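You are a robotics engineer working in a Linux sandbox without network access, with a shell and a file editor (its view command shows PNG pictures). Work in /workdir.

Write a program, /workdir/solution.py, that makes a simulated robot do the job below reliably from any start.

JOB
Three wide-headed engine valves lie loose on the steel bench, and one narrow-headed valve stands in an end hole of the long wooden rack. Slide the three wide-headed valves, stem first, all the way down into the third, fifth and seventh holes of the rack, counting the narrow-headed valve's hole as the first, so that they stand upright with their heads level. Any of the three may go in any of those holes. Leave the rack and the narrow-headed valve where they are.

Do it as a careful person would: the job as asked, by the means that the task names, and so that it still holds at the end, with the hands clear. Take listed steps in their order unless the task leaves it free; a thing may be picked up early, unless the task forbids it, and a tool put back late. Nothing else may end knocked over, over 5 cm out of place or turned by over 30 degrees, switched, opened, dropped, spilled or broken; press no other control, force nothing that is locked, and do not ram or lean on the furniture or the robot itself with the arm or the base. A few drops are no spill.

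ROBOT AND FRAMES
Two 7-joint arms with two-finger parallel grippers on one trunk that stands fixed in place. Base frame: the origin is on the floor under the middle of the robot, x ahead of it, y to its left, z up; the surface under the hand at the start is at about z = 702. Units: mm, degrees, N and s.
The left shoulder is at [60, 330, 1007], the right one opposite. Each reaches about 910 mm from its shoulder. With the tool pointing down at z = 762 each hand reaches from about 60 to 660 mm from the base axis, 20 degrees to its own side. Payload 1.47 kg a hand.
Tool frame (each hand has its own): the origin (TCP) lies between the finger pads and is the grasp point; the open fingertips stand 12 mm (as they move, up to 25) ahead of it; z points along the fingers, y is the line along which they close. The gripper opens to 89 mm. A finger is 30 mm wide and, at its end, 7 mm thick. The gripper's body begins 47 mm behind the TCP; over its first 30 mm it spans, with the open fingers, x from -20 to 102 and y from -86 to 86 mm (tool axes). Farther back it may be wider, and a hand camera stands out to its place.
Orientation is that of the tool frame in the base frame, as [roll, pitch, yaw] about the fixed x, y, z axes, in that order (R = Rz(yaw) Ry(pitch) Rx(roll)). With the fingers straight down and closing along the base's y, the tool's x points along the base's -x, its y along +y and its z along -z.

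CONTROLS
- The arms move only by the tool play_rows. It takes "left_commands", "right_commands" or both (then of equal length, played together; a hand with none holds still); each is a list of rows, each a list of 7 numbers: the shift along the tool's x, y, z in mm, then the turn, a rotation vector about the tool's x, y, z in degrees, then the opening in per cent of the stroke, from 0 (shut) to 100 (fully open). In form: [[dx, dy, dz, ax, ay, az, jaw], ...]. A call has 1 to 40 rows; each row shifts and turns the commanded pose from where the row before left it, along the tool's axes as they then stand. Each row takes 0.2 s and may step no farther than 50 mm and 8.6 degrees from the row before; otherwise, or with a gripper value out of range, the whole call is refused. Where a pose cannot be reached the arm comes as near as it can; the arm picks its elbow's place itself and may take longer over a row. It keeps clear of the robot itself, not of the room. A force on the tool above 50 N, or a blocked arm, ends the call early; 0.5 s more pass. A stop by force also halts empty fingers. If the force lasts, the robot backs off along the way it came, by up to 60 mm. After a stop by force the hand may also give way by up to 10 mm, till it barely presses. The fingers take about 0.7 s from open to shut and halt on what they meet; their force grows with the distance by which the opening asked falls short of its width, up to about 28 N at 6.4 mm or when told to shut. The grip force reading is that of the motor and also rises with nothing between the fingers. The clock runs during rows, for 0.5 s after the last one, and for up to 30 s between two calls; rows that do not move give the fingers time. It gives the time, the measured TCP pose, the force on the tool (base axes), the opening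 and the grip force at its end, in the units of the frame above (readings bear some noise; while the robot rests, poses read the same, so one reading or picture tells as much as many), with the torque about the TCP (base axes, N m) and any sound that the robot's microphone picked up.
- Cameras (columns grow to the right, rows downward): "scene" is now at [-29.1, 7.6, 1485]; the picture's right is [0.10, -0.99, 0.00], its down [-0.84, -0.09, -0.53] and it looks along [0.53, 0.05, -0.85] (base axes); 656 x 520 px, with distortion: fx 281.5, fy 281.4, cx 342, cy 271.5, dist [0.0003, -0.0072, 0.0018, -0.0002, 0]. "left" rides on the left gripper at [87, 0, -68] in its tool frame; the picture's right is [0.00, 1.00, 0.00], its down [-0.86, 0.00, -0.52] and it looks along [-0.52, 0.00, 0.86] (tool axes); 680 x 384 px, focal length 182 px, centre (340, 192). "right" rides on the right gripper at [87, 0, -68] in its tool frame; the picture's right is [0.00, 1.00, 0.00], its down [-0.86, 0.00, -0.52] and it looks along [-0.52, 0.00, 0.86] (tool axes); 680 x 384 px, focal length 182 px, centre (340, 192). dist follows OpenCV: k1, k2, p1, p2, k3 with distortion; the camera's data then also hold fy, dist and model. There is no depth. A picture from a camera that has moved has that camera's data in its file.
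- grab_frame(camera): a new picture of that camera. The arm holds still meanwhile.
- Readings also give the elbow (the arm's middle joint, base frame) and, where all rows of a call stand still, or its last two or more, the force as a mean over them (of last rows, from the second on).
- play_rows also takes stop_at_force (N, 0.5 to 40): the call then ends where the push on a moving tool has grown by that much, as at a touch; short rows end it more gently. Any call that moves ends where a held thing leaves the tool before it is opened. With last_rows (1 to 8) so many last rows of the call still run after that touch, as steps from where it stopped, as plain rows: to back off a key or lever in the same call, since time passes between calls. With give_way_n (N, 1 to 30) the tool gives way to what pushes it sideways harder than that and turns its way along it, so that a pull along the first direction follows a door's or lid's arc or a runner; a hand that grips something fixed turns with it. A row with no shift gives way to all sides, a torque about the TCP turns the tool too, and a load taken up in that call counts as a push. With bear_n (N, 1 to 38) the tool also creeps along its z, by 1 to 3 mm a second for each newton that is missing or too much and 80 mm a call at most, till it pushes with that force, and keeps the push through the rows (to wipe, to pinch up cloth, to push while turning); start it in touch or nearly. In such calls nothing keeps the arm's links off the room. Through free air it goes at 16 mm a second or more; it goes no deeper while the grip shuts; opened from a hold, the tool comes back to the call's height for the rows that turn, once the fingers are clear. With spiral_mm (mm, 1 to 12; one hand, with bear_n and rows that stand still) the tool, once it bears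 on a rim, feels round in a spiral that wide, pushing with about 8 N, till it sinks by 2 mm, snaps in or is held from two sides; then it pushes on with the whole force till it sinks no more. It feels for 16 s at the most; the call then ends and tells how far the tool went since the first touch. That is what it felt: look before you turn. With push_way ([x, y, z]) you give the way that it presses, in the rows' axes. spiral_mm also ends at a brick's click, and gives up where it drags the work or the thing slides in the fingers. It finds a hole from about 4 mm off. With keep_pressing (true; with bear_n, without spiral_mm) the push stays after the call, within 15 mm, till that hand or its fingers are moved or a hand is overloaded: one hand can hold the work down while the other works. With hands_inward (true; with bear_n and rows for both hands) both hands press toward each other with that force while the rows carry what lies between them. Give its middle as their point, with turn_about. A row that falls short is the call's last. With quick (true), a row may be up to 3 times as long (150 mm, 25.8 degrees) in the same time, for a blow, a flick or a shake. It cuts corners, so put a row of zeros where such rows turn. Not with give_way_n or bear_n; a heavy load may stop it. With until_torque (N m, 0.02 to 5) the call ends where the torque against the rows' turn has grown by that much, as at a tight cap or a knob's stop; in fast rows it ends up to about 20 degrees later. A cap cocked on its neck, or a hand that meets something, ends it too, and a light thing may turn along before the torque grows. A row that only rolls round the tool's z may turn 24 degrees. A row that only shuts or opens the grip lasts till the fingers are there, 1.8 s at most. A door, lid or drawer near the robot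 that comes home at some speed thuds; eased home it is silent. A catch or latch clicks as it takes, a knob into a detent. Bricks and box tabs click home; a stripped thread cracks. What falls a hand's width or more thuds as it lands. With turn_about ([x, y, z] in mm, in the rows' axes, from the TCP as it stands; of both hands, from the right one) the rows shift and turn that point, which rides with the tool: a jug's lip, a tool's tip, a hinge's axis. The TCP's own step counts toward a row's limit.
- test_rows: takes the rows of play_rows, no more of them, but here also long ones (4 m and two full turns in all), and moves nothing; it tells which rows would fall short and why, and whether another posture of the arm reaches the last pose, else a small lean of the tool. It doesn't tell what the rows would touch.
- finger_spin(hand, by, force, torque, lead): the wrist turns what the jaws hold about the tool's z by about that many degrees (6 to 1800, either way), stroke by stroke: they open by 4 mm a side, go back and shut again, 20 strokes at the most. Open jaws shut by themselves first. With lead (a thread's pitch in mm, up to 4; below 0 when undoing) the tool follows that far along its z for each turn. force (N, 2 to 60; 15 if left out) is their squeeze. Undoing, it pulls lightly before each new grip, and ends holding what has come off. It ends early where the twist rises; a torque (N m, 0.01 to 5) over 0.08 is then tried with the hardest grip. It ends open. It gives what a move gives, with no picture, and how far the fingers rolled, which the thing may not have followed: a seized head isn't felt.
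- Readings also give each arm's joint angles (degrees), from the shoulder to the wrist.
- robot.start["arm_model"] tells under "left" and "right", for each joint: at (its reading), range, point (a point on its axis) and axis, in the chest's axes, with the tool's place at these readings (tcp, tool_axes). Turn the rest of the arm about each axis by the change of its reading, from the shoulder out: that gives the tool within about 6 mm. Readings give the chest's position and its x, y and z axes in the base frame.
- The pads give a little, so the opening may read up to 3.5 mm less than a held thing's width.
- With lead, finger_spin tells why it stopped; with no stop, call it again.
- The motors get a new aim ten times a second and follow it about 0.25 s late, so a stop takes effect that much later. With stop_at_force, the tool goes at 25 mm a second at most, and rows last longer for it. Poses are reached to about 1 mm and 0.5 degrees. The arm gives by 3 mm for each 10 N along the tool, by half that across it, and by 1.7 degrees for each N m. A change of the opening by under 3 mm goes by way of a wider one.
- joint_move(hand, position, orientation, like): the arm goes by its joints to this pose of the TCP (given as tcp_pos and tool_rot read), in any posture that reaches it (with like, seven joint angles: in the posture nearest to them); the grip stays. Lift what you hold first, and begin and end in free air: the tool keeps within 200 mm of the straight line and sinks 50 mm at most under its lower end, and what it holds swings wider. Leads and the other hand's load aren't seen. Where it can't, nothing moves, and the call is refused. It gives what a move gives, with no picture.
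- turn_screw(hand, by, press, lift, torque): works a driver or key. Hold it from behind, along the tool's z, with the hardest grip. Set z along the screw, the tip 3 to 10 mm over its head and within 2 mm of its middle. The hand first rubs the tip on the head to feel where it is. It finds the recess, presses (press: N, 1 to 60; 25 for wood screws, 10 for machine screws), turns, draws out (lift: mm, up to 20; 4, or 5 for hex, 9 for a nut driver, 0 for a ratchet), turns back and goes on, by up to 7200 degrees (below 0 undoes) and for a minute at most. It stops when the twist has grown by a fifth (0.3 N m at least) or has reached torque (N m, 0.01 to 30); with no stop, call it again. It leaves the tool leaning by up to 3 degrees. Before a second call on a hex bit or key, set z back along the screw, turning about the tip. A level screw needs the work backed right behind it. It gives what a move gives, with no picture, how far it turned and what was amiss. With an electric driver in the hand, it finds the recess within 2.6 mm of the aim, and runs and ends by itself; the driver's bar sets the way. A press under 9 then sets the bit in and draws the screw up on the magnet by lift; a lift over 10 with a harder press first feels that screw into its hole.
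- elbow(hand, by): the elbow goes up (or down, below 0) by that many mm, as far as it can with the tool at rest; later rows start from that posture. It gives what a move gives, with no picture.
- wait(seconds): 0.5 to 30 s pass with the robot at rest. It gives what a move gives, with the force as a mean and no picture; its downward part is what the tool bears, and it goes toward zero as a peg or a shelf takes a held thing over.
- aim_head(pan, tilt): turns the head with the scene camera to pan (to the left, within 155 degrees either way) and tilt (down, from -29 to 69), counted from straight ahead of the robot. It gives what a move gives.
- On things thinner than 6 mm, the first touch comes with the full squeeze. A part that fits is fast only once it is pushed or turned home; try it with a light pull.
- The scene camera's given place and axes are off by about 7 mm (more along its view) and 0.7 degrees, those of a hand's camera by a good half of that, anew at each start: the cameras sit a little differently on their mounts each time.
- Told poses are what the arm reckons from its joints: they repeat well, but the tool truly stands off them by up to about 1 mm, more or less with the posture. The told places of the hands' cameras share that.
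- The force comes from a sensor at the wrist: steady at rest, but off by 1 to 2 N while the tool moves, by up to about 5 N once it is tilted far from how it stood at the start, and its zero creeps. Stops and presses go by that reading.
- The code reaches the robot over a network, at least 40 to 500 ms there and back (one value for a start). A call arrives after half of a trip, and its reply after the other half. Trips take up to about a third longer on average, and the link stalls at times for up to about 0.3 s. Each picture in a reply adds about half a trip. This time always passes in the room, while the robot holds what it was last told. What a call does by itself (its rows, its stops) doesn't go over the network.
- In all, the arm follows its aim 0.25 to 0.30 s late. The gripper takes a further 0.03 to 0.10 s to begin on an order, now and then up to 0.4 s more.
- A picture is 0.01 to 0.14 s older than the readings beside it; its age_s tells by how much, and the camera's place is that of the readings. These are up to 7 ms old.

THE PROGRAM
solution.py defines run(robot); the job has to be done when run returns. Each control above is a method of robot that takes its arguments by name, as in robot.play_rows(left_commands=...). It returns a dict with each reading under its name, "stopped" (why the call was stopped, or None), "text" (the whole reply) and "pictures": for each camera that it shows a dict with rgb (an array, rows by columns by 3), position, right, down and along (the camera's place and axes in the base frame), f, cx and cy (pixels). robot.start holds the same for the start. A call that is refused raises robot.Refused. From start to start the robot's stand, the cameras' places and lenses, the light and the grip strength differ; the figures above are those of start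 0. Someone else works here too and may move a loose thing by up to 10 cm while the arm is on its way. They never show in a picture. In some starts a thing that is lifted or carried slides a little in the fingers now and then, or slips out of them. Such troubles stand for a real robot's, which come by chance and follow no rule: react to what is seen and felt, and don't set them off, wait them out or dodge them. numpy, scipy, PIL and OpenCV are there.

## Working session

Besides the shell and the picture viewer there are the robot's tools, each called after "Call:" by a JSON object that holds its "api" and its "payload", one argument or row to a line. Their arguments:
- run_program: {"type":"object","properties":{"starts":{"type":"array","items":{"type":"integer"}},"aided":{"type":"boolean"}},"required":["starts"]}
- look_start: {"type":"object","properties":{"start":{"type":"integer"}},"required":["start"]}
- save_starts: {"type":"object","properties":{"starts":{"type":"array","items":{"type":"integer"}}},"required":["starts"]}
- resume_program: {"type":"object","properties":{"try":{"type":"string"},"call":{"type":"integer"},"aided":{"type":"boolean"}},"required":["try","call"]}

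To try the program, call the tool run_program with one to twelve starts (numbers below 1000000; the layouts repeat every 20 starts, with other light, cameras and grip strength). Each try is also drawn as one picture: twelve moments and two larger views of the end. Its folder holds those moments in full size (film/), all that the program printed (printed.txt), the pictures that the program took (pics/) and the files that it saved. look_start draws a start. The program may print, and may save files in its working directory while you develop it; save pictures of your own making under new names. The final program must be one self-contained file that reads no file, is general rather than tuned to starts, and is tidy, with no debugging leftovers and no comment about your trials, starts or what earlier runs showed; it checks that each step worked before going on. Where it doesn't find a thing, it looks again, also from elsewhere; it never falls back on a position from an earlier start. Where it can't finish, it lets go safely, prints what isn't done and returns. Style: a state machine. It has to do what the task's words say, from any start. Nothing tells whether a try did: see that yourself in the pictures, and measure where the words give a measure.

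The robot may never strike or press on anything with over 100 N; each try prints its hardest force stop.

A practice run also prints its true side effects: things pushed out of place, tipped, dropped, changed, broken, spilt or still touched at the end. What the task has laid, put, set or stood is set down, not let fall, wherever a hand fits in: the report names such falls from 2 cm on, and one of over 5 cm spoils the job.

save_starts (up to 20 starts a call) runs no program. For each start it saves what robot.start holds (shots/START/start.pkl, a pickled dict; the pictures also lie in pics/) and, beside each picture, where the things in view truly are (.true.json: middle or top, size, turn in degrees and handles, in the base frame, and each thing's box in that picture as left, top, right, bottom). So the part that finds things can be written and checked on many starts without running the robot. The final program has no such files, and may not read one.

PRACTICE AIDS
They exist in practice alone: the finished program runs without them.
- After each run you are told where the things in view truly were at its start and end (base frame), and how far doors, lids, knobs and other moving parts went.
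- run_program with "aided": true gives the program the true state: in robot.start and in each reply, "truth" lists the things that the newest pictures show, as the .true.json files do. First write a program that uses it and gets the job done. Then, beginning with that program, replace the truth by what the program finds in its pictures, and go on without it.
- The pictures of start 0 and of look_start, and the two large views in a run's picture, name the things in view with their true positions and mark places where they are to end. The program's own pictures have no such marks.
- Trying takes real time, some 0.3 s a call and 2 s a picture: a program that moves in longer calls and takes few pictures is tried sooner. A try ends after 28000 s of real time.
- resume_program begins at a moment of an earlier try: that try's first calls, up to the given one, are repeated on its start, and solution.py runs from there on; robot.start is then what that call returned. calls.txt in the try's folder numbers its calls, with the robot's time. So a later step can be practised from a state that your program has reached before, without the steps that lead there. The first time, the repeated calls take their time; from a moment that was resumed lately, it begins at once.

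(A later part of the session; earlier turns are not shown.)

```bash
cd /workdir/dev; ls; wc -l src/*; cat src/80_job.py
```

```text
base.py
brief.py
build.sh
drops.py
e1.py
e2.py
e3.py
e4.py
e5.py
ed.py
fin.py
final_v6.py
final_v7.py
held.pkl
kin.py
lib.py
loose.pkl
mk_held.py
mk_set.py
mont.py
slips.py
src
story.py
t_face.py
t_glint.py
t_glint2.py
t_held.py
t_held2.py
t_hole.py
t_inhole.py
t_kin.py
t_kin2.py
t_kin3.py
t_loose.py
t_lying.py
t_mc.py
t_over.py
t_rack.py
t_regain.py
t_rel.py
t_show.py
t_stand.py
tail_dev.py
tell.py
v_close.py
v_fit.py
v_guess.py
v_held.py
v_lying.py
v_rack.py
v_tip.py
v_wide.py
x_drop.py
x_drop2.py
x_drop3.py
x_drop4.py
x_face.py
x_map.py
x_probe.py
x_push.py
x_regain.py
x_release.py
x_views.py
  212 src/10_head.py
  166 src/20_view.py
  109 src/30_rack.py
  190 src/40_lying.py
  175 src/50_upright.py
  140 src/60_arm.py
  244 src/70_plan.py
  512 src/80_job.py
 1748 total


# ---------------------------------------------------------------- the job

MOST_TROUBLES, MOST_MOVES, MOST_PINCHES, MOST_VAIN_SEARCHES = 20, 8, 8, 3
DEEP_ENOUGH = 32.0  # From this depth on a stem can't jam in its hole.
OFF_AXIS = 6.5  # A head that is farther from its hole's axis isn't level.
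# Where the camera looks from: before the rack, toward the arm's own side, and its swing.
VIEWPOINTS = ((-5, 0, 180), (140, 0, 0), (10, 220, 180), (10, -220, 180), (0, 100, 0), (0, -100, 0))


class State(Enum):
    LOCATE = auto()  # Find the rack roughly.
    CALIBRATE = auto()  # Measure the rack and the working hand's camera from three sides.
    SURVEY = auto()  # See which holes are filled and where valves lie.
    CHOOSE = auto()  # Pick a valve, a hole and an arm.
    INSPECT = auto()  # Look at the valve from close by.
    PLAN = auto()  # Find a free way for it that the arm can follow.
    GRASP = auto()
    MOVE = auto()  # Lay a valve that is hard to get at in the open.
    RAISE = auto()  # Turn the valve upright.
    CARRY = auto()
    ALIGN = auto()  # Steer the tip over the hole.
    INSERT = auto()
    RELEASE = auto()
    RESEAT = auto()  # Take up a valve that tips against its hole's wall when let go.
    SIGHT = auto()  # Look from close above at a valve that was left leaning in its hole.
    STRAIGHTEN = auto()  # Pinch its head, bring it over the hole and let it down.
    RECOVER = auto()  # Set down what is held and get clear.
    FINISH = auto()


class Job:
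    def __init__(self, robot):
        self.robot = robot
        self.arms = [Arm(robot, "left"), Arm(robot, "right")]
        self.arm = None
        self.rack = None
        self.in_holes = {}  # Valves by the numbers of their holes.
        self.lying = []
        self.passed_over = []  # Arms, kinds and grasps for which no way was found.
        self.doubted = []  # Valves that a closer look or the fingers did not bear out.
        self.direct = True
        self.valve = self.number = self.grasp = self.path = None
        self.held = self.mouth = None
        self.rim_error = 0.0  # How much higher the rack's top was felt than seen.
        self.misses = self.reseats = self.moves = self.pinches = self.vain_searches = 0
        self.troubles = []

    def run(self):
        handlers = {
            State.LOCATE: self.locate, State.CALIBRATE: self.calibrate,
            State.SURVEY: self.survey, State.CHOOSE: self.choose, State.INSPECT: self.inspect,
            State.PLAN: self.plan, State.GRASP: self.take, State.MOVE: self.move_into_open,
            State.RAISE: self.turn_upright, State.CARRY: self.carry, State.ALIGN: self.align,
            State.INSERT: self.insert, State.RELEASE: self.release, State.RESEAT: self.reseat,
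            State.SIGHT: self.sight, State.STRAIGHTEN: self.straighten, State.RECOVER: self.recover}
        state = State.LOCATE
        while state is not State.FINISH:
            try:
                state = handlers[state]()
            except (Trouble, self.robot.Refused) as trouble:
                self.troubles.append(str(trouble))
                if state in (State.INSPECT, State.GRASP):
                    self.doubted.append(self.valve)
                    self.passed_over.append((self.arm, self.direct, self.grasp))
                hopeless = len(self.troubles) > MOST_TROUBLES + 2
                state = State.FINISH if hopeless else State.RECOVER
        self.finish()

    @property
    def bench(self):
        return self.rack.bench if self.rack else BENCH_Z

    @property
    def idle_arm(self):
        return next(arm for arm in self.arms if arm is not self.arm)

    @property
    def open_holes(self):
        return [number for number in WANTED_HOLES if number not in self.in_holes]

    @property
    def crooked_holes(self):
        return [number for number, valve in self.in_holes.items()
                if np.linalg.norm((valve.face - self.rack.hole(number))[:2]) > OFF_AXIS]

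    @property
    def standing(self):
        return [self.rack.seated(1), *self.in_holes.values()]

    def obstacles(self, but):
        return [self.rack, *self.standing, *(valve for valve in self.lying if valve is not but)]

    # Looking round.

    def locate(self):
        for arm in self.arms:
            arm.park(self.bench)
        for pan in np.roll((0, 30, -30), len(self.troubles)).tolist():
            self.robot.aim_head(pan=pan, tilt=55)
            view = View(self.robot.grab_frame(camera="scene")["pictures"]["scene"])
            rack = spot_rack(view, self.bench)
            if rack:
                self.rack = rack
                self.arm = min(self.arms, key=lambda arm: arm.sign * rack.y)
                self.arm.mount = None
                return State.CALIBRATE
        raise Trouble("the rack is nowhere to be seen")

    def look_from(self, ahead, aside, swing, pitch=0.0):
        """A picture from that far before the rack's middle and toward the arm's own side,
        with the hand swung round from facing the rack."""
        front, sign = self.rack.front, self.arm.sign
        axes = hold_axes(heading_of(-front) + sign * swing, pitch)
        camera = self.rack.pose.origin + ahead * front + sign * aside * np.cross(front, UP)
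        origin = np.append((camera - axes @ CAMERA_AT)[:2], self.bench + TRAVEL_HEIGHT)
        self.arm.travel(Pose(origin, axes))
        return self.arm.look()

    def calibrate(self):
        self.arm.grip(100)
        aside = 25 * (len(self.troubles) % 3)
        views = [self.look_from(130, aside, 0)]
        self.rack = spot_rack(views[0], self.bench) or self.rack
        views += [self.look_from(20, -30, 90, 25), self.look_from(0, aside, 180)]
        fit = fit_rack(views, self.rack, ends=2, mount=np.zeros(6))
        if not fit:
            raise Trouble("the rack could not be measured")
        rack, mount = fit
        first, last = (max(match_over_hole(view, rack, number, 6, NARROW_FACE_RADIUS)[0]
                           for view in views) for number in (1, HOLE_COUNT))
        if abs(first - last) < 0.2:
            raise Trouble("the narrow-headed valve was not seen")
        self.rack = rack if first > last else replace(rack, heading=rack.heading + 180)
        self.arm.mount = mount
        return State.SURVEY

    def follow_rack(self, view):
        """Take note if a picture from above shows the rack in another place."""
        fit = fit_rack([view], self.rack, ends=1)
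        if not fit:
            rough = spot_rack(view, self.bench)
            fit = rough and fit_rack([view], rough, ends=2)
        if fit:
            rack = fit[0]
            if abs(wrapped(rack.heading - self.rack.heading)) > 90:
                rack = replace(rack, heading=rack.heading + 180)
            if any(np.linalg.norm(rack.hole(n) - self.rack.hole(n)) > 4 for n in WANTED_HOLES):
                self.rack = rack

    def doubts(self, valve):
        return sum(same_stem(valve, other) for other in self.doubted)

    def see_lying(self, view, expected=None):
        """Scores and places of the loose valves in a picture."""
        return [(score, valve) for score, valve in find_lying(view, self.rack, expected)
                if not any(same_in_view(view, valve, other) for other in self.standing)]

    def survey(self):
        self.in_holes, self.lying, matches = {}, [], []
        for viewpoint in VIEWPOINTS:
            try:
                view = self.look_from(*viewpoint)
            except self.robot.Refused:
                continue
            self.follow_rack(view)
            for number in self.open_holes:
                score, valve = match_over_hole(view, self.rack, number, 34)
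                if score > 0.55:
                    self.in_holes[number] = valve
            matches += self.see_lying(view) if self.open_holes else []
            self.lying = agreed(matches)
            if sum(not self.doubts(valve) for valve in self.lying) >= len(self.open_holes):
                break
        return self.what_is_left()

    def what_is_left(self):
        if self.crooked_holes and self.pinches < MOST_PINCHES:
            self.number = self.crooked_holes[0]
            return State.SIGHT
        return State.CHOOSE if self.open_holes else State.FINISH

    def failed_grasps(self, arm, direct, valve):
        return [grasp for *how, grasp in self.passed_over
                if how == [arm, direct] and valve.is_near(grasp.valve, 20, 20)]

    def grasp_for(self, arm, direct, valve):
        return find_grasp(valve, self.obstacles(valve), direct,
                          self.failed_grasps(arm, direct, valve))

    def choose(self):
        handy = [valve for valve in self.lying
                 if (valve.at(GRIP_AT) - self.rack.pose.origin) @ self.rack.front > 0
                 and find_grasp(valve, self.obstacles(valve), True)]

        def effort(option):
            """Valves that are hard to get at are moved first, others as a last resort.
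            A level hand has most room when it works across the body."""
            direct, arm, number, valve = option
            detour = 0 if direct else 1.5 if valve in handy else -0.5
            aside = arm.sign * self.rack.hole(number)[1]
            return (self.doubts(valve) + detour, len(self.failed_grasps(arm, direct, valve)),
                    direct and arm.failures, direct and aside > 0, arm is not self.arm, aside,
                    arm.sign * valve.middle[1])

        kinds = (True, False) if self.moves < MOST_MOVES else (True,)
        options = product(kinds, self.arms, self.open_holes, self.lying)
        for direct, arm, number, valve in sorted(options, key=effort):
            self.direct, self.valve, self.number = direct, valve, number
            self.grasp = self.grasp_for(arm, direct, valve)
            if self.grasp:
                return self.go_on_with(arm, State.INSPECT)
        self.troubles.append("no loose valve was found that a hand can take")
        self.passed_over = []
        self.vain_searches += 1
        if self.vain_searches > MOST_VAIN_SEARCHES:
            return State.FINISH
        return self.go_on_with(self.idle_arm, State.SURVEY)

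    def go_on_with(self, arm, state):
        """Make an arm the working one; its camera is measured before its first use."""
        if arm is not self.arm:
            self.arm.park(self.bench)
            self.arm = arm
        return State.CALIBRATE if arm.mount is None else state

    # Taking a valve.

    def pass_over(self):
        self.passed_over.append((self.arm, self.direct, self.grasp))
        self.arm.rise(self.bench)
        return State.CHOOSE

    @property
    def viewpoint(self):
        """The tool pose for a close look at the chosen valve."""
        if self.direct:
            return self.grasp.above(LOOK_HEIGHT)
        return overhead_of(self.valve, self.rack, self.standing)

    def inspect(self):
        arm = self.arm
        arm.grip(self.grasp.jaw if self.direct else 100)
        if not arm.go_over(self.viewpoint, self.bench):
            return self.pass_over()
        for _ in range(3):
            if not arm.reaches([self.viewpoint]) or arm.follow([self.viewpoint], touch=6):
                return self.pass_over()
            seen = [valve for _, valve in self.see_lying(arm.look(), self.valve)
                    if valve.is_near(self.valve, 30, 28)]
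            if not seen:
                raise Trouble("the valve is no longer where it was seen")
            self.lying = [seen[0] if valve is self.valve else valve for valve in self.lying]
            self.valve = seen[0]
            grasp = self.grasp_for(arm, self.direct, self.valve)
            if grasp is None:
                return self.pass_over()
            self.grasp = grasp
            if arm.pose.is_near(self.viewpoint, 10, 8):
                break
        return State.PLAN

    def plan(self):
        arm, grasp, obstacles = self.arm, self.grasp, self.obstacles(self.valve)
        if self.direct:
            ways = ways_to_hole(grasp, self.rack, self.number, arm.sign, obstacles)
        elif arm.go_over(grasp.above(WAY_DOWN), self.bench):
            ways = ways_into_open(grasp, self.rack, obstacles)
        else:
            return self.pass_over()
        self.path = next((path for path, test in islice(ways, 16) if arm.reaches(test)), None)
        return State.GRASP if self.path else self.pass_over()

    def take(self):
        arm, grasp, valve = self.arm, self.grasp, self.valve
        arm.jaw = grasp.jaw
        start = grasp.above(LOOK_HEIGHT if self.direct else WAY_DOWN)
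        if arm.follow([start, grasp.above(6), grasp.pose], [30, 5, 2], touch=4):
            if not arm.pose.is_near(grasp.pose, 7 if valve.lies_flat else 12, 4):
                raise Trouble("the fingers met something on their way down")
            arm.follow([arm.pose.shifted(UP * 3.5)])
        if self.direct:
            score, valve = match_face(arm.look(), valve, box_of((8, 8, 3), 1) @ grasp.pose.axes.T)
            if score < FAINT_FACE:
                raise Trouble("the valve is not between the fingers")
            self.held = between_fingers(valve.to_local(arm.pose))
        self.shut_fingers()
        self.misses = self.reseats = self.rim_error = 0
        self.lying = [other for other in self.lying if other is not self.valve]
        return State.RAISE if self.direct else State.MOVE

    def shut_fingers(self):
        self.arm.grip(0)
        if not 5 < self.arm.opening < 11:
            self.arm.grip(GRASP_JAW + 20)
            raise Trouble("the fingers did not shut on the valve")

    def set_down(self, pose):
        """Lower the held valve till it touches, open the fingers and draw them clear."""
        arm = self.arm
        arm.follow([pose], 2, touch=4)
        arm.grip(self.grasp.jaw)
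        self.held = None
        arm.follow([arm.pose.shifted(-arm.pose.axes[:, 2] * 45)], 15)

    def move_into_open(self):
        self.moves += 1
        self.passed_over = []
        self.arm.follow(self.path[:-1])
        self.set_down(self.path[-1])
        self.arm.rise(self.bench)
        return State.SURVEY

    def turn_upright(self):
        self.arm.follow(self.path)
        return State.CARRY

    # Putting it in.

    def see_held(self, view):
        """Measure the valve in the fingers anew. None if the picture doesn't show it."""
        tool = self.arm.pose
        valve = find_held(view, tool, self.held.to_base(tool))
        if valve:
            self.held = valve.to_local(tool)
        return valve

    def carry(self):
        arm = self.arm
        for _ in range(3):
            if self.see_held(arm.look()):
                arm.follow(carrying_path(arm.pose, self.held, self.rack, self.number,
                                         self.obstacles(self.valve)), 25)
                return State.ALIGN
            arm.follow([arm.pose.shifted(UP * 15 + self.rack.front * 8)])
        raise Trouble("the valve could not be seen in the fingers")

    def align(self):
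        arm, hole = self.arm, self.rack.hole(self.number) + UP * self.rim_error
        self.mouth = None
        for attempt in range(7):
            view = arm.look()
            valve = self.see_held(view)
            mouth = find_hole(view, hole, self.held.to_base(arm.pose))
            self.mouth = self.mouth if mouth is None else mouth
            if valve is None or self.mouth is None:
                # From aside and farther back, tip and hand hide less of the hole.
                aside = arm.pose.axes @ (0, 9 * (-1) ** attempt, -6 - 2 * attempt)
                tip = hole + aside * (1, 1, 0) + UP * HOVER
            elif max(np.linalg.norm((valve.tip - self.mouth)[:2]), valve.tilt) < 1.1 + attempt / 6:
                return State.INSERT
            else:
                tip = self.mouth + UP * HOVER
            arm.follow([upright_at(arm.pose, self.held, tip)], 10)
        raise Trouble("the tip could not be brought over the hole")

    def see_in_hole(self):
        return find_in_hole(self.arm.look(), self.held.to_base(self.arm.pose), self.mouth)

    def depth_of(self, valve):
        return self.mouth[2] - valve.tip[2]

    def insert(self):
        arm = self.arm
        depths, steps = (-6, 4, HOLE_DEPTH - 6, HOLE_DEPTH + 6), (4, 2, 4, 1.5)
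        for force in (4, 6, 8):
            reached = self.depth_of(self.held.to_base(arm.pose))
            legs = [(upright_at(arm.pose, self.held, self.mouth - UP * depth), step)
                    for depth, step in zip(depths, steps) if depth > reached + 1]
            if legs:
                arm.follow(*zip(*legs), touch=force)
            valve = self.see_in_hole()
            if valve is None:
                break
            if self.depth_of(valve) < 5:
                self.rim_error = np.clip(valve.tip[2] - self.rack.top, -5, 5)
                break
            self.held = valve.to_local(arm.pose)
            if self.depth_of(valve) > DEEP_ENOUGH:
                return State.RELEASE
        self.lift_out()
        self.misses += 1
        if self.misses > 4:
            raise Trouble("the stem did not go down the hole")
        return State.ALIGN

    def lift_out(self):
        """Lift the held valve till its tip is over the rack."""
        lacking = self.rack.top + HOVER - self.arm.pose.to_base(self.held.tip)[2]
        if lacking > 0:
            self.arm.follow([self.arm.pose.shifted(UP * lacking)], 8)

    def release(self):
        arm = self.arm
        arm.grip(12, rows=6)  # The valve settles between fingers that are barely open.
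        arm.grip(GRASP_JAW, rows=4)
        valve = self.see_in_hole()
        seated = valve is not None and self.depth_of(valve) > DEEP_ENOUGH
        if seated and valve.tilt > 1.9 and self.reseats < 3:
            self.held = valve.to_local(arm.pose)
            return State.RESEAT
        self.held = None
        arm.follow([backed_off(arm.pose)], 15)
        arm.rise(self.bench)
        if not seated:
            raise Trouble("the valve was not seen standing in its hole")
        self.passed_over = []
        return State.SURVEY

    def reseat(self):
        """Take a valve that has tipped against its hole's wall, to put it in anew."""
        arm = self.arm
        self.reseats += 1
        shift = (self.held.at(GRIP_AT) - self.grasp.held.at(GRIP_AT)) * (1, 0, 1)
        arm.follow([arm.pose.shifted(arm.pose.axes @ shift)], 3)
        self.held = between_fingers(Valve(self.held.face - shift, self.held.axis))
        self.shut_fingers()
        self.lift_out()
        return State.ALIGN

    def sight(self):
        arm, valve = self.arm, self.in_holes[self.number]
        arm.grip(PINCH_JAW)
        for swing in (0, 180):  # The fingers close across the lean: the head hinges in them.
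            axes = hold_axes(valve.heading + swing)
            poses = [Pose(place, axes) for place in
                     (valve.face + UP * 45, valve.face, self.rack.seated(self.number).face)]
            if arm.go_over(poses[0], self.bench) and arm.reaches(poses):
                break
        else:
            self.pinches += 1
            return self.go_on_with(self.idle_arm, State.SIGHT)
        arm.follow(poses[:1])
        valve = find_in_hole(arm.look(), valve, self.rack.hole(self.number))
        if valve is None:
            self.pinches += 1
            raise Trouble("the leaning valve was not seen from close by")
        self.in_holes[self.number] = valve
        if self.number in self.crooked_holes:
            return State.STRAIGHTEN
        arm.rise(self.bench)
        return self.what_is_left()

    def straighten(self):
        arm, valve = self.arm, self.in_holes[self.number]
        axes, mouth = arm.pose.axes, self.rack.hole(self.number)
        over_tip = mouth + direction(valve.heading) * STEM_PLAY / 3
        upright = Pose(over_tip + UP * np.linalg.norm(valve.face - mouth), axes)
        seated = Pose(over_tip + UP * (VALVE_LENGTH - HOLE_DEPTH - 6), axes)
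        self.pinches += 1
        if arm.follow([Pose(valve.face + UP * 30, axes), Pose(valve.face, axes)], 5, touch=4):
            raise Trouble("the fingers met something on their way down")
        try:
            arm.grip(0)
            if abs(arm.opening - 2 * HEAD_RADIUS) > 6:
                raise Trouble("the fingers did not shut on the head")
            arm.follow([upright], 3, touch=10)
            arm.follow([seated], 2, touch=4)
        finally:
            arm.grip(PINCH_JAW, rows=4)
        arm.rise(self.bench)
        return State.SURVEY

    # Getting out of trouble.

    @property
    def over_rack(self):
        place = np.append(self.arm.pose.origin[:2], self.rack.top)
        return self.rack.distance(place) < 30

    def lay_down(self):
        """Take the held valve back the way it came, and lay it on the bench. If that way
        has failed already, lower it where it is."""
        arm, path, self.path = self.arm, self.path, None
        if path is None:
            self.set_down(arm.pose.shifted(UP * (self.bench - arm.pose.origin[2])))
            return
        if self.direct and self.over_rack:
            self.lift_out()
            arm.follow([arm.pose.shifted(self.rack.front * BEFORE_RACK)])
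        nearest = np.argmin([np.linalg.norm(turn_of(arm.pose.axes.T @ pose.axes))
                             + np.linalg.norm(arm.pose.origin - pose.origin) / 10
                             for pose in path])
        arm.follow([path[nearest].shifted(UP * 15), *path[nearest::-1]])
        self.set_down(self.grasp.pose)

    def recover(self):
        arm = self.arm
        if arm:
            if arm.holds:
                arm.failures += 1
                self.lay_down()
            elif self.held and arm.pose.axes[2, 0] > 0.9 and self.over_rack:
                arm.follow([backed_off(arm.pose)], 15)  # Rising fingers would catch a head.
            self.held = None
            arm.rise(self.bench)
        if len(self.troubles) > MOST_TROUBLES:
            return State.FINISH
        return State.SURVEY if arm and arm.mount is not None else State.LOCATE

    def finish(self):
        for number in self.open_holes:
            print(f"Not done: no valve stands in hole {number}.", *self.troubles[-1:])
        for number in self.crooked_holes:
            print(f"Not done: the valve in hole {number} leans.", *self.troubles[-1:])
        if not self.open_holes and not self.crooked_holes:
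            print("Done: the three wide-headed valves stand in holes 3, 5 and 7.")


def run(robot):
    Job(robot).run()
```

```bash
cd /workdir/dev; cat src/10_head.py src/20_view.py src/30_rack.py
```

```text
"""Stand three loose inlet valves in holes 3, 5 and 7 of a wooden rack.

A hand grips a lying valve by the stem, just under the head, turns it upright
close over the bench and carries it with the head above level fingers. The
hand's camera then shows head, tip and hole in one picture, by which the tip is
steered into the hole. Units: mm, degrees, N; places are in the base frame.
"""
from dataclasses import dataclass, replace
from enum import Enum, auto
from functools import cached_property
from itertools import islice, product

import cv2
import numpy as np
from scipy.ndimage import map_coordinates
from scipy.optimize import least_squares
from scipy.spatial.transform import Rotation

# The parts.
BENCH_Z = 702.0
RACK_SIZE = np.array([385.0, 60.0, 50.0])
HOLE_COUNT, HOLE_PITCH, HOLE_DEPTH, HOLE_RADIUS = 8, 48.0, 42.0, 4.5
STEM_PLAY = 4.6  # By how much a hole is wider than a stem.
WANTED_HOLES = (3, 5, 7)
VALVE_LENGTH, STEM_RADIUS, HEAD_RADIUS = 131.0, 3.5, 20.0
FACE_RADIUS, NARROW_FACE_RADIUS = 19.0, 16.0
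LYING_HEIGHT, LYING_TILT = 11.8, 82.7  # Of its middle, and of its stem from straight down.
FACE_DOWN = 179.9  # The tilt of a valve that stands on its face; it still has a heading.
GRIP_AT = 36.0  # From the face: clear of the neck, and near the valve's centre of mass.
UP = np.array([0.0, 0.0, 1.0])


# ---------------------------------------------------------------- geometry

def unit(vector):
    vector = np.asarray(vector, float)
    return vector / np.linalg.norm(vector, axis=-1, keepdims=True)


def direction(heading, tilt=90.0):
    """Unit vector that leans from straight down by `tilt` toward `heading`."""
    heading, tilt = np.radians(heading), np.radians(tilt)
    return np.array([np.sin(tilt) * np.cos(heading), np.sin(tilt) * np.sin(heading),
                     -np.cos(tilt)])


def hold_axes(heading, pitch=0.0, roll=0.0):
    """Tool axes for a stem that points toward `heading`, with the camera on the head's side.
    At pitch 0 the fingers point down, at 90 they are level and the camera is on top."""
    x, z = -direction(heading, 90 - pitch), direction(heading + 180, pitch)
    return np.column_stack([x, np.cross(z, x), z]) @ turn([roll, 0, 0])


def heading_of(vector):
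    return np.degrees(np.arctan2(vector[1], vector[0]))


def wrapped(angle):
    return (angle + 180.0) % 360.0 - 180.0


def turn(rotation_vector):
    return Rotation.from_rotvec(rotation_vector, degrees=True).as_matrix()


def turn_of(matrix):
    return Rotation.from_matrix(matrix).as_rotvec(degrees=True)


def square_to(axis):
    """Two unit vectors square to `axis` and to each other."""
    first = unit(np.cross(axis, UP if abs(axis[2]) < 0.9 else [1.0, 0.0, 0.0]))
    return first, np.cross(axis, first)


def circle(centre, axis, radius, count):
    first, second = square_to(axis)
    angles = np.linspace(0, 2 * np.pi, count, endpoint=False)[:, None]
    return centre + radius * (np.cos(angles) * first + np.sin(angles) * second)


@dataclass
class Pose:
    """A frame: its origin, and its axes as columns."""
    origin: np.ndarray
    axes: np.ndarray

    def to_base(self, points):
        return np.asarray(points) @ self.axes.T + self.origin

    def to_local(self, points):
        return (np.asarray(points) - self.origin) @ self.axes

    def shifted(self, shift):
        return Pose(self.origin + shift, self.axes)

    def is_near(self, other, distance, angle):
        return (np.linalg.norm(self.origin - other.origin) < distance
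                and np.linalg.norm(turn_of(self.axes.T @ other.axes)) < angle)


@dataclass(eq=False)
class Valve:
    """A valve, by the middle of its face and the direction of its stem."""
    face: np.ndarray
    axis: np.ndarray

    @classmethod
    def about(cls, middle, heading, tilt):
        axis = direction(heading, tilt)
        return cls(middle - axis * VALVE_LENGTH / 2, axis)

    @classmethod
    def lying(cls, middle, heading, bench):
        return cls.about(np.append(middle[:2], bench + LYING_HEIGHT), heading, LYING_TILT)

    def at(self, distance):
        return self.face + np.multiply.outer(distance, self.axis)

    @property
    def tip(self):
        return self.at(VALVE_LENGTH)

    @property
    def middle(self):
        return self.at(VALVE_LENGTH / 2)

    @property
    def heading(self):
        return heading_of(self.axis)

    @property
    def tilt(self):
        return np.degrees(np.arccos(np.clip(-self.axis[2], -1, 1)))

    @property
    def lies_flat(self):
        """Whether it touches the bench with its tip and the rim of its head."""
        return max(self.face[2], self.tip[2]) < BENCH_Z + 1.5 * HEAD_RADIUS

    @property
    def is_face_down(self):
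        return self.tilt > FACE_DOWN - 10

    @property
    def frame(self):
        return Pose(self.face, hold_axes(self.heading, 90 - self.tilt))

    def is_near(self, other, distance, angle):
        return (np.linalg.norm(self.middle - other.middle) < distance
                and self.axis @ other.axis > np.cos(np.radians(angle)))

    def to_base(self, pose):
        return Valve(pose.to_base(self.face), pose.axes @ self.axis)

    def to_local(self, pose):
        return Valve(pose.to_local(self.face), self.axis @ pose.axes)

    def surface(self):
        """Points spread over the valve."""
        return np.vstack([circle(self.at(1.5), self.axis, HEAD_RADIUS, 12),
                          self.at(np.linspace(10, VALVE_LENGTH, 16))])

    def distance(self, points):
        """Distance of points from the valve, taken as a disc and a rod."""
        offset = points - self.face
        along = offset @ self.axis
        radial = np.linalg.norm(offset - along[..., None] * self.axis, axis=-1)
        gaps = [np.hypot(np.maximum(np.maximum(-along, along - length), 0),
                         np.maximum(radial - radius, 0))
                for length, radius in ((5, HEAD_RADIUS), (12, 11), (VALVE_LENGTH, STEM_RADIUS))]
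        return np.min(gaps, axis=0)


@dataclass
class Rack:
    """The rack; `heading` is the direction in which its holes are counted."""
    x: float
    y: float
    heading: float
    bench: float = BENCH_Z

    @property
    def pose(self):
        return Pose(np.array([self.x, self.y, self.bench + RACK_SIZE[2] / 2]),
                    turn(UP * self.heading))

    @property
    def top(self):
        return self.bench + RACK_SIZE[2]

    @property
    def front(self):
        """Level direction from the rack toward the robot's side of it."""
        side = direction(self.heading + 90)
        return side if side[0] < 0 else -side

    def hole(self, number):
        """The middle of a hole's mouth."""
        along = (number - (HOLE_COUNT + 1) / 2) * HOLE_PITCH
        return self.pose.to_base([along, 0, RACK_SIZE[2] / 2])

    def seated(self, number):
        """A valve that stands all the way down in a hole."""
        return Valve(self.hole(number) + UP * (VALVE_LENGTH - HOLE_DEPTH), -UP)

    def corners(self):
        return self.pose.to_base(np.array(list(product((-0.5, 0.5), repeat=3))) * RACK_SIZE)

    def distance(self, points):
        outside = np.abs(self.pose.to_local(points)) - RACK_SIZE / 2
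        return np.linalg.norm(np.maximum(outside, 0), axis=-1) + np.minimum(outside.max(-1), 0)


# ---------------------------------------------------------------- pictures

EDGE_BINS = 18
CROSS = cv2.getStructuringElement(cv2.MORPH_CROSS, (3, 3))


class View:
    """A picture with its camera. `mount` corrects the camera's told place: a shift
    and a turn in its own axes. `opening` is that of the fingers in a hand's picture."""

    def __init__(self, picture, mount=np.zeros(6), opening=None):
        self.rgb = picture["rgb"].astype(np.float32)
        self.grey = self.rgb.mean(axis=2)
        axes = np.column_stack([picture["right"], picture["down"], picture["along"]])
        self.told = Pose(np.array(picture["position"], float),
                         Rotation.from_matrix(axes).as_matrix())
        self.focal = np.array([picture["f"], picture.get("fy", picture["f"])], float)
        self.centre = np.array([picture["cx"], picture["cy"]], float)
        self.distortion = np.array(picture.get("dist", np.zeros(5)), float)
        self.set_mount(mount)
        self.clear = self.clear_of_hand(opening)
        self.wood = self.wood_colour()

    def set_mount(self, mount):
        self.pose = Pose(self.told.to_base(mount[:3]), self.told.axes @ turn(mount[3:]))

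    def clear_of_hand(self, opening):
        """1 where the picture isn't covered by the hand that carries the camera."""
        clear = np.ones(self.grey.shape, np.uint8)
        if opening is not None:
            gap, tip = opening * 0.85, 203 + opening * 0.2
            finger = np.array([
                (gap - 6, tip), (gap + 22, tip), (gap * 1.2 + 42, 265), (gap * 1.1 + 80, 300),
                (gap * 1.1 + 175, 330), (gap * 1.1 + 190, 400), (0, 400), (0, 330),
                (gap * 1.2 - 12, 330)])
            for side in (-1, 1):
                outline = finger * (side, 1) + (self.centre[0], 0)
                cv2.fillPoly(clear, [outline.astype(np.int32)], 0)
        return clear

    @cached_property
    def wooden(self):
        return (self.wood > 0.4 * self.grey + 5).astype(np.float32)

    def wood_colour(self):
        """Red over blue, with the picture's grey as zero."""
        red, blue = self.rgb[..., 0], self.rgb[..., 2]
        lit = (self.grey > 60) & (self.grey < 235) & (np.abs(red - blue) < 0.3 * self.grey)
        cast = np.median(red[lit] / blue[lit]) if lit.any() else 1.0
        return red - cast * blue

    @cached_property
    def shade(self):
        """Brightness on a scale on which equal contrasts make equal steps."""
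        return blurred(np.log(self.grey + 20), 0.7)

    @cached_property
    def edges(self):
        """For each direction of the normal, how plainly each pixel lies on an edge."""
        slope = slope_of(self.shade)
        return np.array([cv2.dilate(np.abs(edge_strength(slope, heading, 0.045)), CROSS)
                         for heading in np.arange(EDGE_BINS) * 180 / EDGE_BINS])

    @cached_property
    def smooth(self):
        strong = np.linalg.norm(slope_of(self.shade), axis=-1) > 0.055
        return cv2.dilate(strong.astype(np.uint8), CROSS) == 0

    @cached_property
    def bare(self):
        """1 where the picture is smooth and about as bright as most of it: bare bench."""
        usual = np.median(self.shade[self.smooth & (self.clear > 0)])
        return (self.smooth & (self.shade > usual - 0.4)).astype(np.float32)

    def edge_evidence(self, pixels, normals):
        """From 0 to 1: an edge with that normal is there; 0.3 where the hand hides it."""
        bins = np.round(np.arctan2(normals[:, 1], normals[:, 0]) / np.pi * EDGE_BINS)
        columns, rows = np.moveaxis(np.round(pixels).astype(int), -1, 0)
        height, width = self.grey.shape
        found = self.edges[bins.astype(int) % EDGE_BINS,
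                           rows.clip(0, height - 1), columns.clip(0, width - 1)]
        return np.where(self.shows(pixels), found, 0.3)

    def project(self, points):
        local = self.pose.to_local(points)
        flat = local[..., :2] / np.maximum(local[..., 2:], 1.0)
        if self.distortion.any():
            k1, k2, p1, p2, k3 = self.distortion
            x, y = flat[..., 0], flat[..., 1]
            r2 = np.minimum(x * x + y * y, 3.0)
            radial = 1 + r2 * (k1 + r2 * (k2 + r2 * k3))
            flat = np.stack([x * radial + 2 * p1 * x * y + p2 * (r2 + 2 * x * x),
                             y * radial + 2 * p2 * x * y + p1 * (r2 + 2 * y * y)], axis=-1)
        return flat * self.focal + self.centre

    def at_height(self, pixel, height):
        """Where a pixel's line of sight meets a level (for a hand's camera)."""
        ray = self.pose.axes @ np.append((np.asarray(pixel) - self.centre) / self.focal, 1)
        return self.pose.origin + ray * (height - self.pose.origin[2]) / ray[2]

    def shows(self, pixels):
        return sample(self.clear, pixels, order=0, mode="constant") > 0

    def top_view(self, image, low, high, height, cell):
        """An image as seen from above on a level; its rows run along x. Also gives
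        which cells are in sight, and their places."""
        xs, ys = (np.arange(low[i], high[i], cell) for i in (0, 1))
        places = np.stack(np.meshgrid(xs, ys, [height], indexing="ij"), axis=-1)[:, :, 0]
        pixels = self.project(places)
        return sample(image, pixels), self.shows(pixels), places


def sample(image, pixels, order=1, mode="nearest"):
    pixels = np.asarray(pixels, float)
    flat = pixels.reshape(-1, 2)
    values = map_coordinates(image, [flat[:, 1], flat[:, 0]], order=order, mode=mode)
    return values.reshape(pixels.shape[:-1])


def blurred(image, sigma):
    return cv2.GaussianBlur(image, (0, 0), sigma)


def square_grid(count, cell):
    """Offsets of the cells of a square that reaches `count` cells from its middle."""
    steps = np.arange(-count, count + 1) * cell
    return np.stack(np.meshgrid(steps, steps, indexing="ij"), axis=-1)


def slope_of(image):
    return np.stack(np.gradient(image)[::-1], axis=-1)


def edge_strength(slope, heading, full):
    """From -1 to 1: how plainly an image falls or rises toward `heading`, and only so."""
    across = slope @ direction(heading)[:2]
    along = slope @ direction(heading + 90)[:2]
    strength = np.clip((np.abs(across) - 1.5 * np.abs(along)) / full * 1.3 - 0.3, 0, 1)
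    return (np.sign(across) * strength).astype(np.float32)


def normals_of(tangents):
    return unit(np.stack([tangents[..., 1], -tangents[..., 0]], axis=-1) + 1e-9)


def outward(ring):
    """Outward normals of a closed convex line of pixels."""
    normals = normals_of(np.roll(ring, -1, axis=0) - np.roll(ring, 1, axis=0))
    return normals * np.sign(np.sum(normals * (ring - ring.mean(axis=0))))


def steepest_rise(image, pixels, normals, reach):
    """Along each normal: the pixel where the image rises most steeply, and how steeply."""
    steps = np.arange(-reach, reach + 0.01, 0.25)
    lines = pixels[:, None] + steps[:, None] * normals[:, None]
    rise = (sample(image, lines + 0.75 * normals[:, None])
            - sample(image, lines - 0.75 * normals[:, None]))
    peak = rise.argmax(axis=1)
    strength = rise.max(axis=1)
    near = np.abs(steps - steps[peak][:, None]) <= 2
    weight = np.maximum(rise - 0.6 * strength[:, None], 0) * near + 1e-9
    offset = (weight * steps).sum(axis=1) / weight.sum(axis=1)
    inside = (peak > 0) & (peak < len(steps) - 1)
    return pixels + offset[:, None] * normals, strength * inside


# ---------------------------------------------------------------- finding the rack

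SEARCH_LOW, SEARCH_HIGH = np.array([270.0, -620.0]), np.array([900.0, 620.0])


def spot_rack(view, bench):
    """Rough place of a wood-coloured bar of the rack's size, or None."""
    cell = 5.0
    top, seen, places = view.top_view(view.wooden, SEARCH_LOW, SEARCH_HIGH, bench + 35, cell)
    top = np.where(seen, top, 0.3).astype(np.float32)
    offsets = square_grid(48, cell)
    best, rack = 0.55, None
    for heading in range(0, 180, 3):
        along = np.abs(offsets @ direction(heading)[:2]) - RACK_SIZE[0] / 2
        across = np.abs(offsets @ direction(heading + 90)[:2]) - RACK_SIZE[1] / 2
        gap = np.maximum(along, across)
        inside, around = gap < 0, (gap > 15) & (gap < 45)
        kernel = (inside / inside.sum() - around / around.sum()).astype(np.float32)
        score = cv2.filter2D(top, -1, kernel, borderType=cv2.BORDER_CONSTANT)
        peak = np.unravel_index(score.argmax(), score.shape)
        if score[peak] > best:
            best, rack = score[peak], Rack(*places[peak][:2], heading, bench)
    return rack


def rack_outline(view, rack):
    """Points of the rack's outline in its own frame, and their normals in the picture."""
    half = RACK_SIZE / 2
    eye = rack.pose.to_local(view.pose.origin)
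    points, normals = [], []
    for axis, signs in product(range(3), product((-1, 1), repeat=2)):
        others = [i for i in range(3) if i != axis]
        facing = np.array(signs) * eye[others] > half[others]
        if facing[0] == facing[1]:
            continue
        line = np.zeros((int(RACK_SIZE[axis] / (8 if axis == 0 else 3)), 3))
        line[:, others] = np.array(signs) * half[others]
        line[:, axis] = np.linspace(4 - half[axis], half[axis] - 4, len(line))
        pixels = view.project(rack.pose.to_base(line))
        normal = normals_of(pixels[-1] - pixels[0])
        normal *= np.sign(normal @ (pixels.mean(axis=0) - view.project(rack.pose.origin)))
        points.append(line)
        normals.append(np.tile(normal, (len(line), 1)))
    return np.vstack(points), np.vstack(normals)


def rack_edges(view, rack, reach):
    """Where the wood ends near the rack's outline: own points, pixels and normals."""
    points, normals = rack_outline(view, rack)
    pixels = view.project(rack.pose.to_base(points))
    wood = blurred(view.wood, 0.7)
    found, strength = steepest_rise(-wood, pixels, normals, reach)
    inner, outer = sample(wood, found - 3 * normals), sample(wood, found + 3 * normals)
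    inner_grey = sample(view.grey, found - 3 * normals)
    good = (view.shows(found + 3 * normals) & view.shows(found - 3 * normals)
            & (inner > 0.35 * inner_grey + 4) & (outer < 0.35 * inner) & (strength > 0.2 * inner))
    return points[good], found[good], normals[good]


def fit_rack(views, rack, ends, mount=None):
    """Fit the rack to its outline in the views, which must show so many of its ends. Given
    a mount, that of their camera and the bench's height are fitted as well. Returns the
    rack and the mount, or None."""
    values = np.array([rack.x, rack.y, rack.heading])
    expected, spread = values, np.array([30.0, 30.0, 10.0])
    if mount is not None:
        values = np.concatenate([values, [rack.bench], mount])
        expected = np.concatenate([expected, [BENCH_Z], np.zeros(6)])
        spread = np.concatenate([spread, [1.0], [2.5] * 3, [0.2] * 3])

    def model(values):
        if mount is None:
            return Rack(*values, rack.bench)
        for view in views:
            view.set_mount(values[4:])
        return Rack(*values[:4])

    def misses(values, edges):
        pose = model(values).pose
        return np.concatenate([np.sum((view.project(pose.to_base(points)) - found) * normals, 1)
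                               for view, (points, found, normals) in zip(views, edges)])

    def costs(values, edges, scale):
        miss = misses(values, edges)
        robust = np.sign(miss) * scale * np.sqrt(np.log1p((miss / scale) ** 2))
        return np.concatenate([robust, (values - expected) / spread])

    for reach in (14, 7, 3, 3):
        edges = [rack_edges(view, model(values), reach) for view in views]
        if sum(len(points) for points, _, _ in edges) < 30:
            return None
        values = least_squares(costs, values, args=(edges, reach / 5)).x
    close = np.abs(misses(values, edges)) < 1.2
    points = np.vstack([points for points, _, _ in edges])[close]
    ends_seen = sum(np.sum(side * points[:, 0] > RACK_SIZE[0] / 2 - 1) >= 8 for side in (-1, 1))
    if close.sum() < 35 * len(views) or ends_seen < ends or close.mean() < 0.7:
        return None
    return model(values), values[4:]


def rack_shadow(view, rack, margin):
    """1 where the rack covers the picture, widened or narrowed by `margin` pixels."""
    covered = np.zeros(view.grey.shape, np.uint8)
    corners = np.clip(view.project(rack.corners()), -3000, 3000).astype(np.int32)
    cv2.fillConvexPoly(covered, cv2.convexHull(corners), 1)
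    change = cv2.dilate if margin > 0 else cv2.erode
    return change(covered, np.ones((2 * abs(margin) + 1,) * 2, np.uint8))
```

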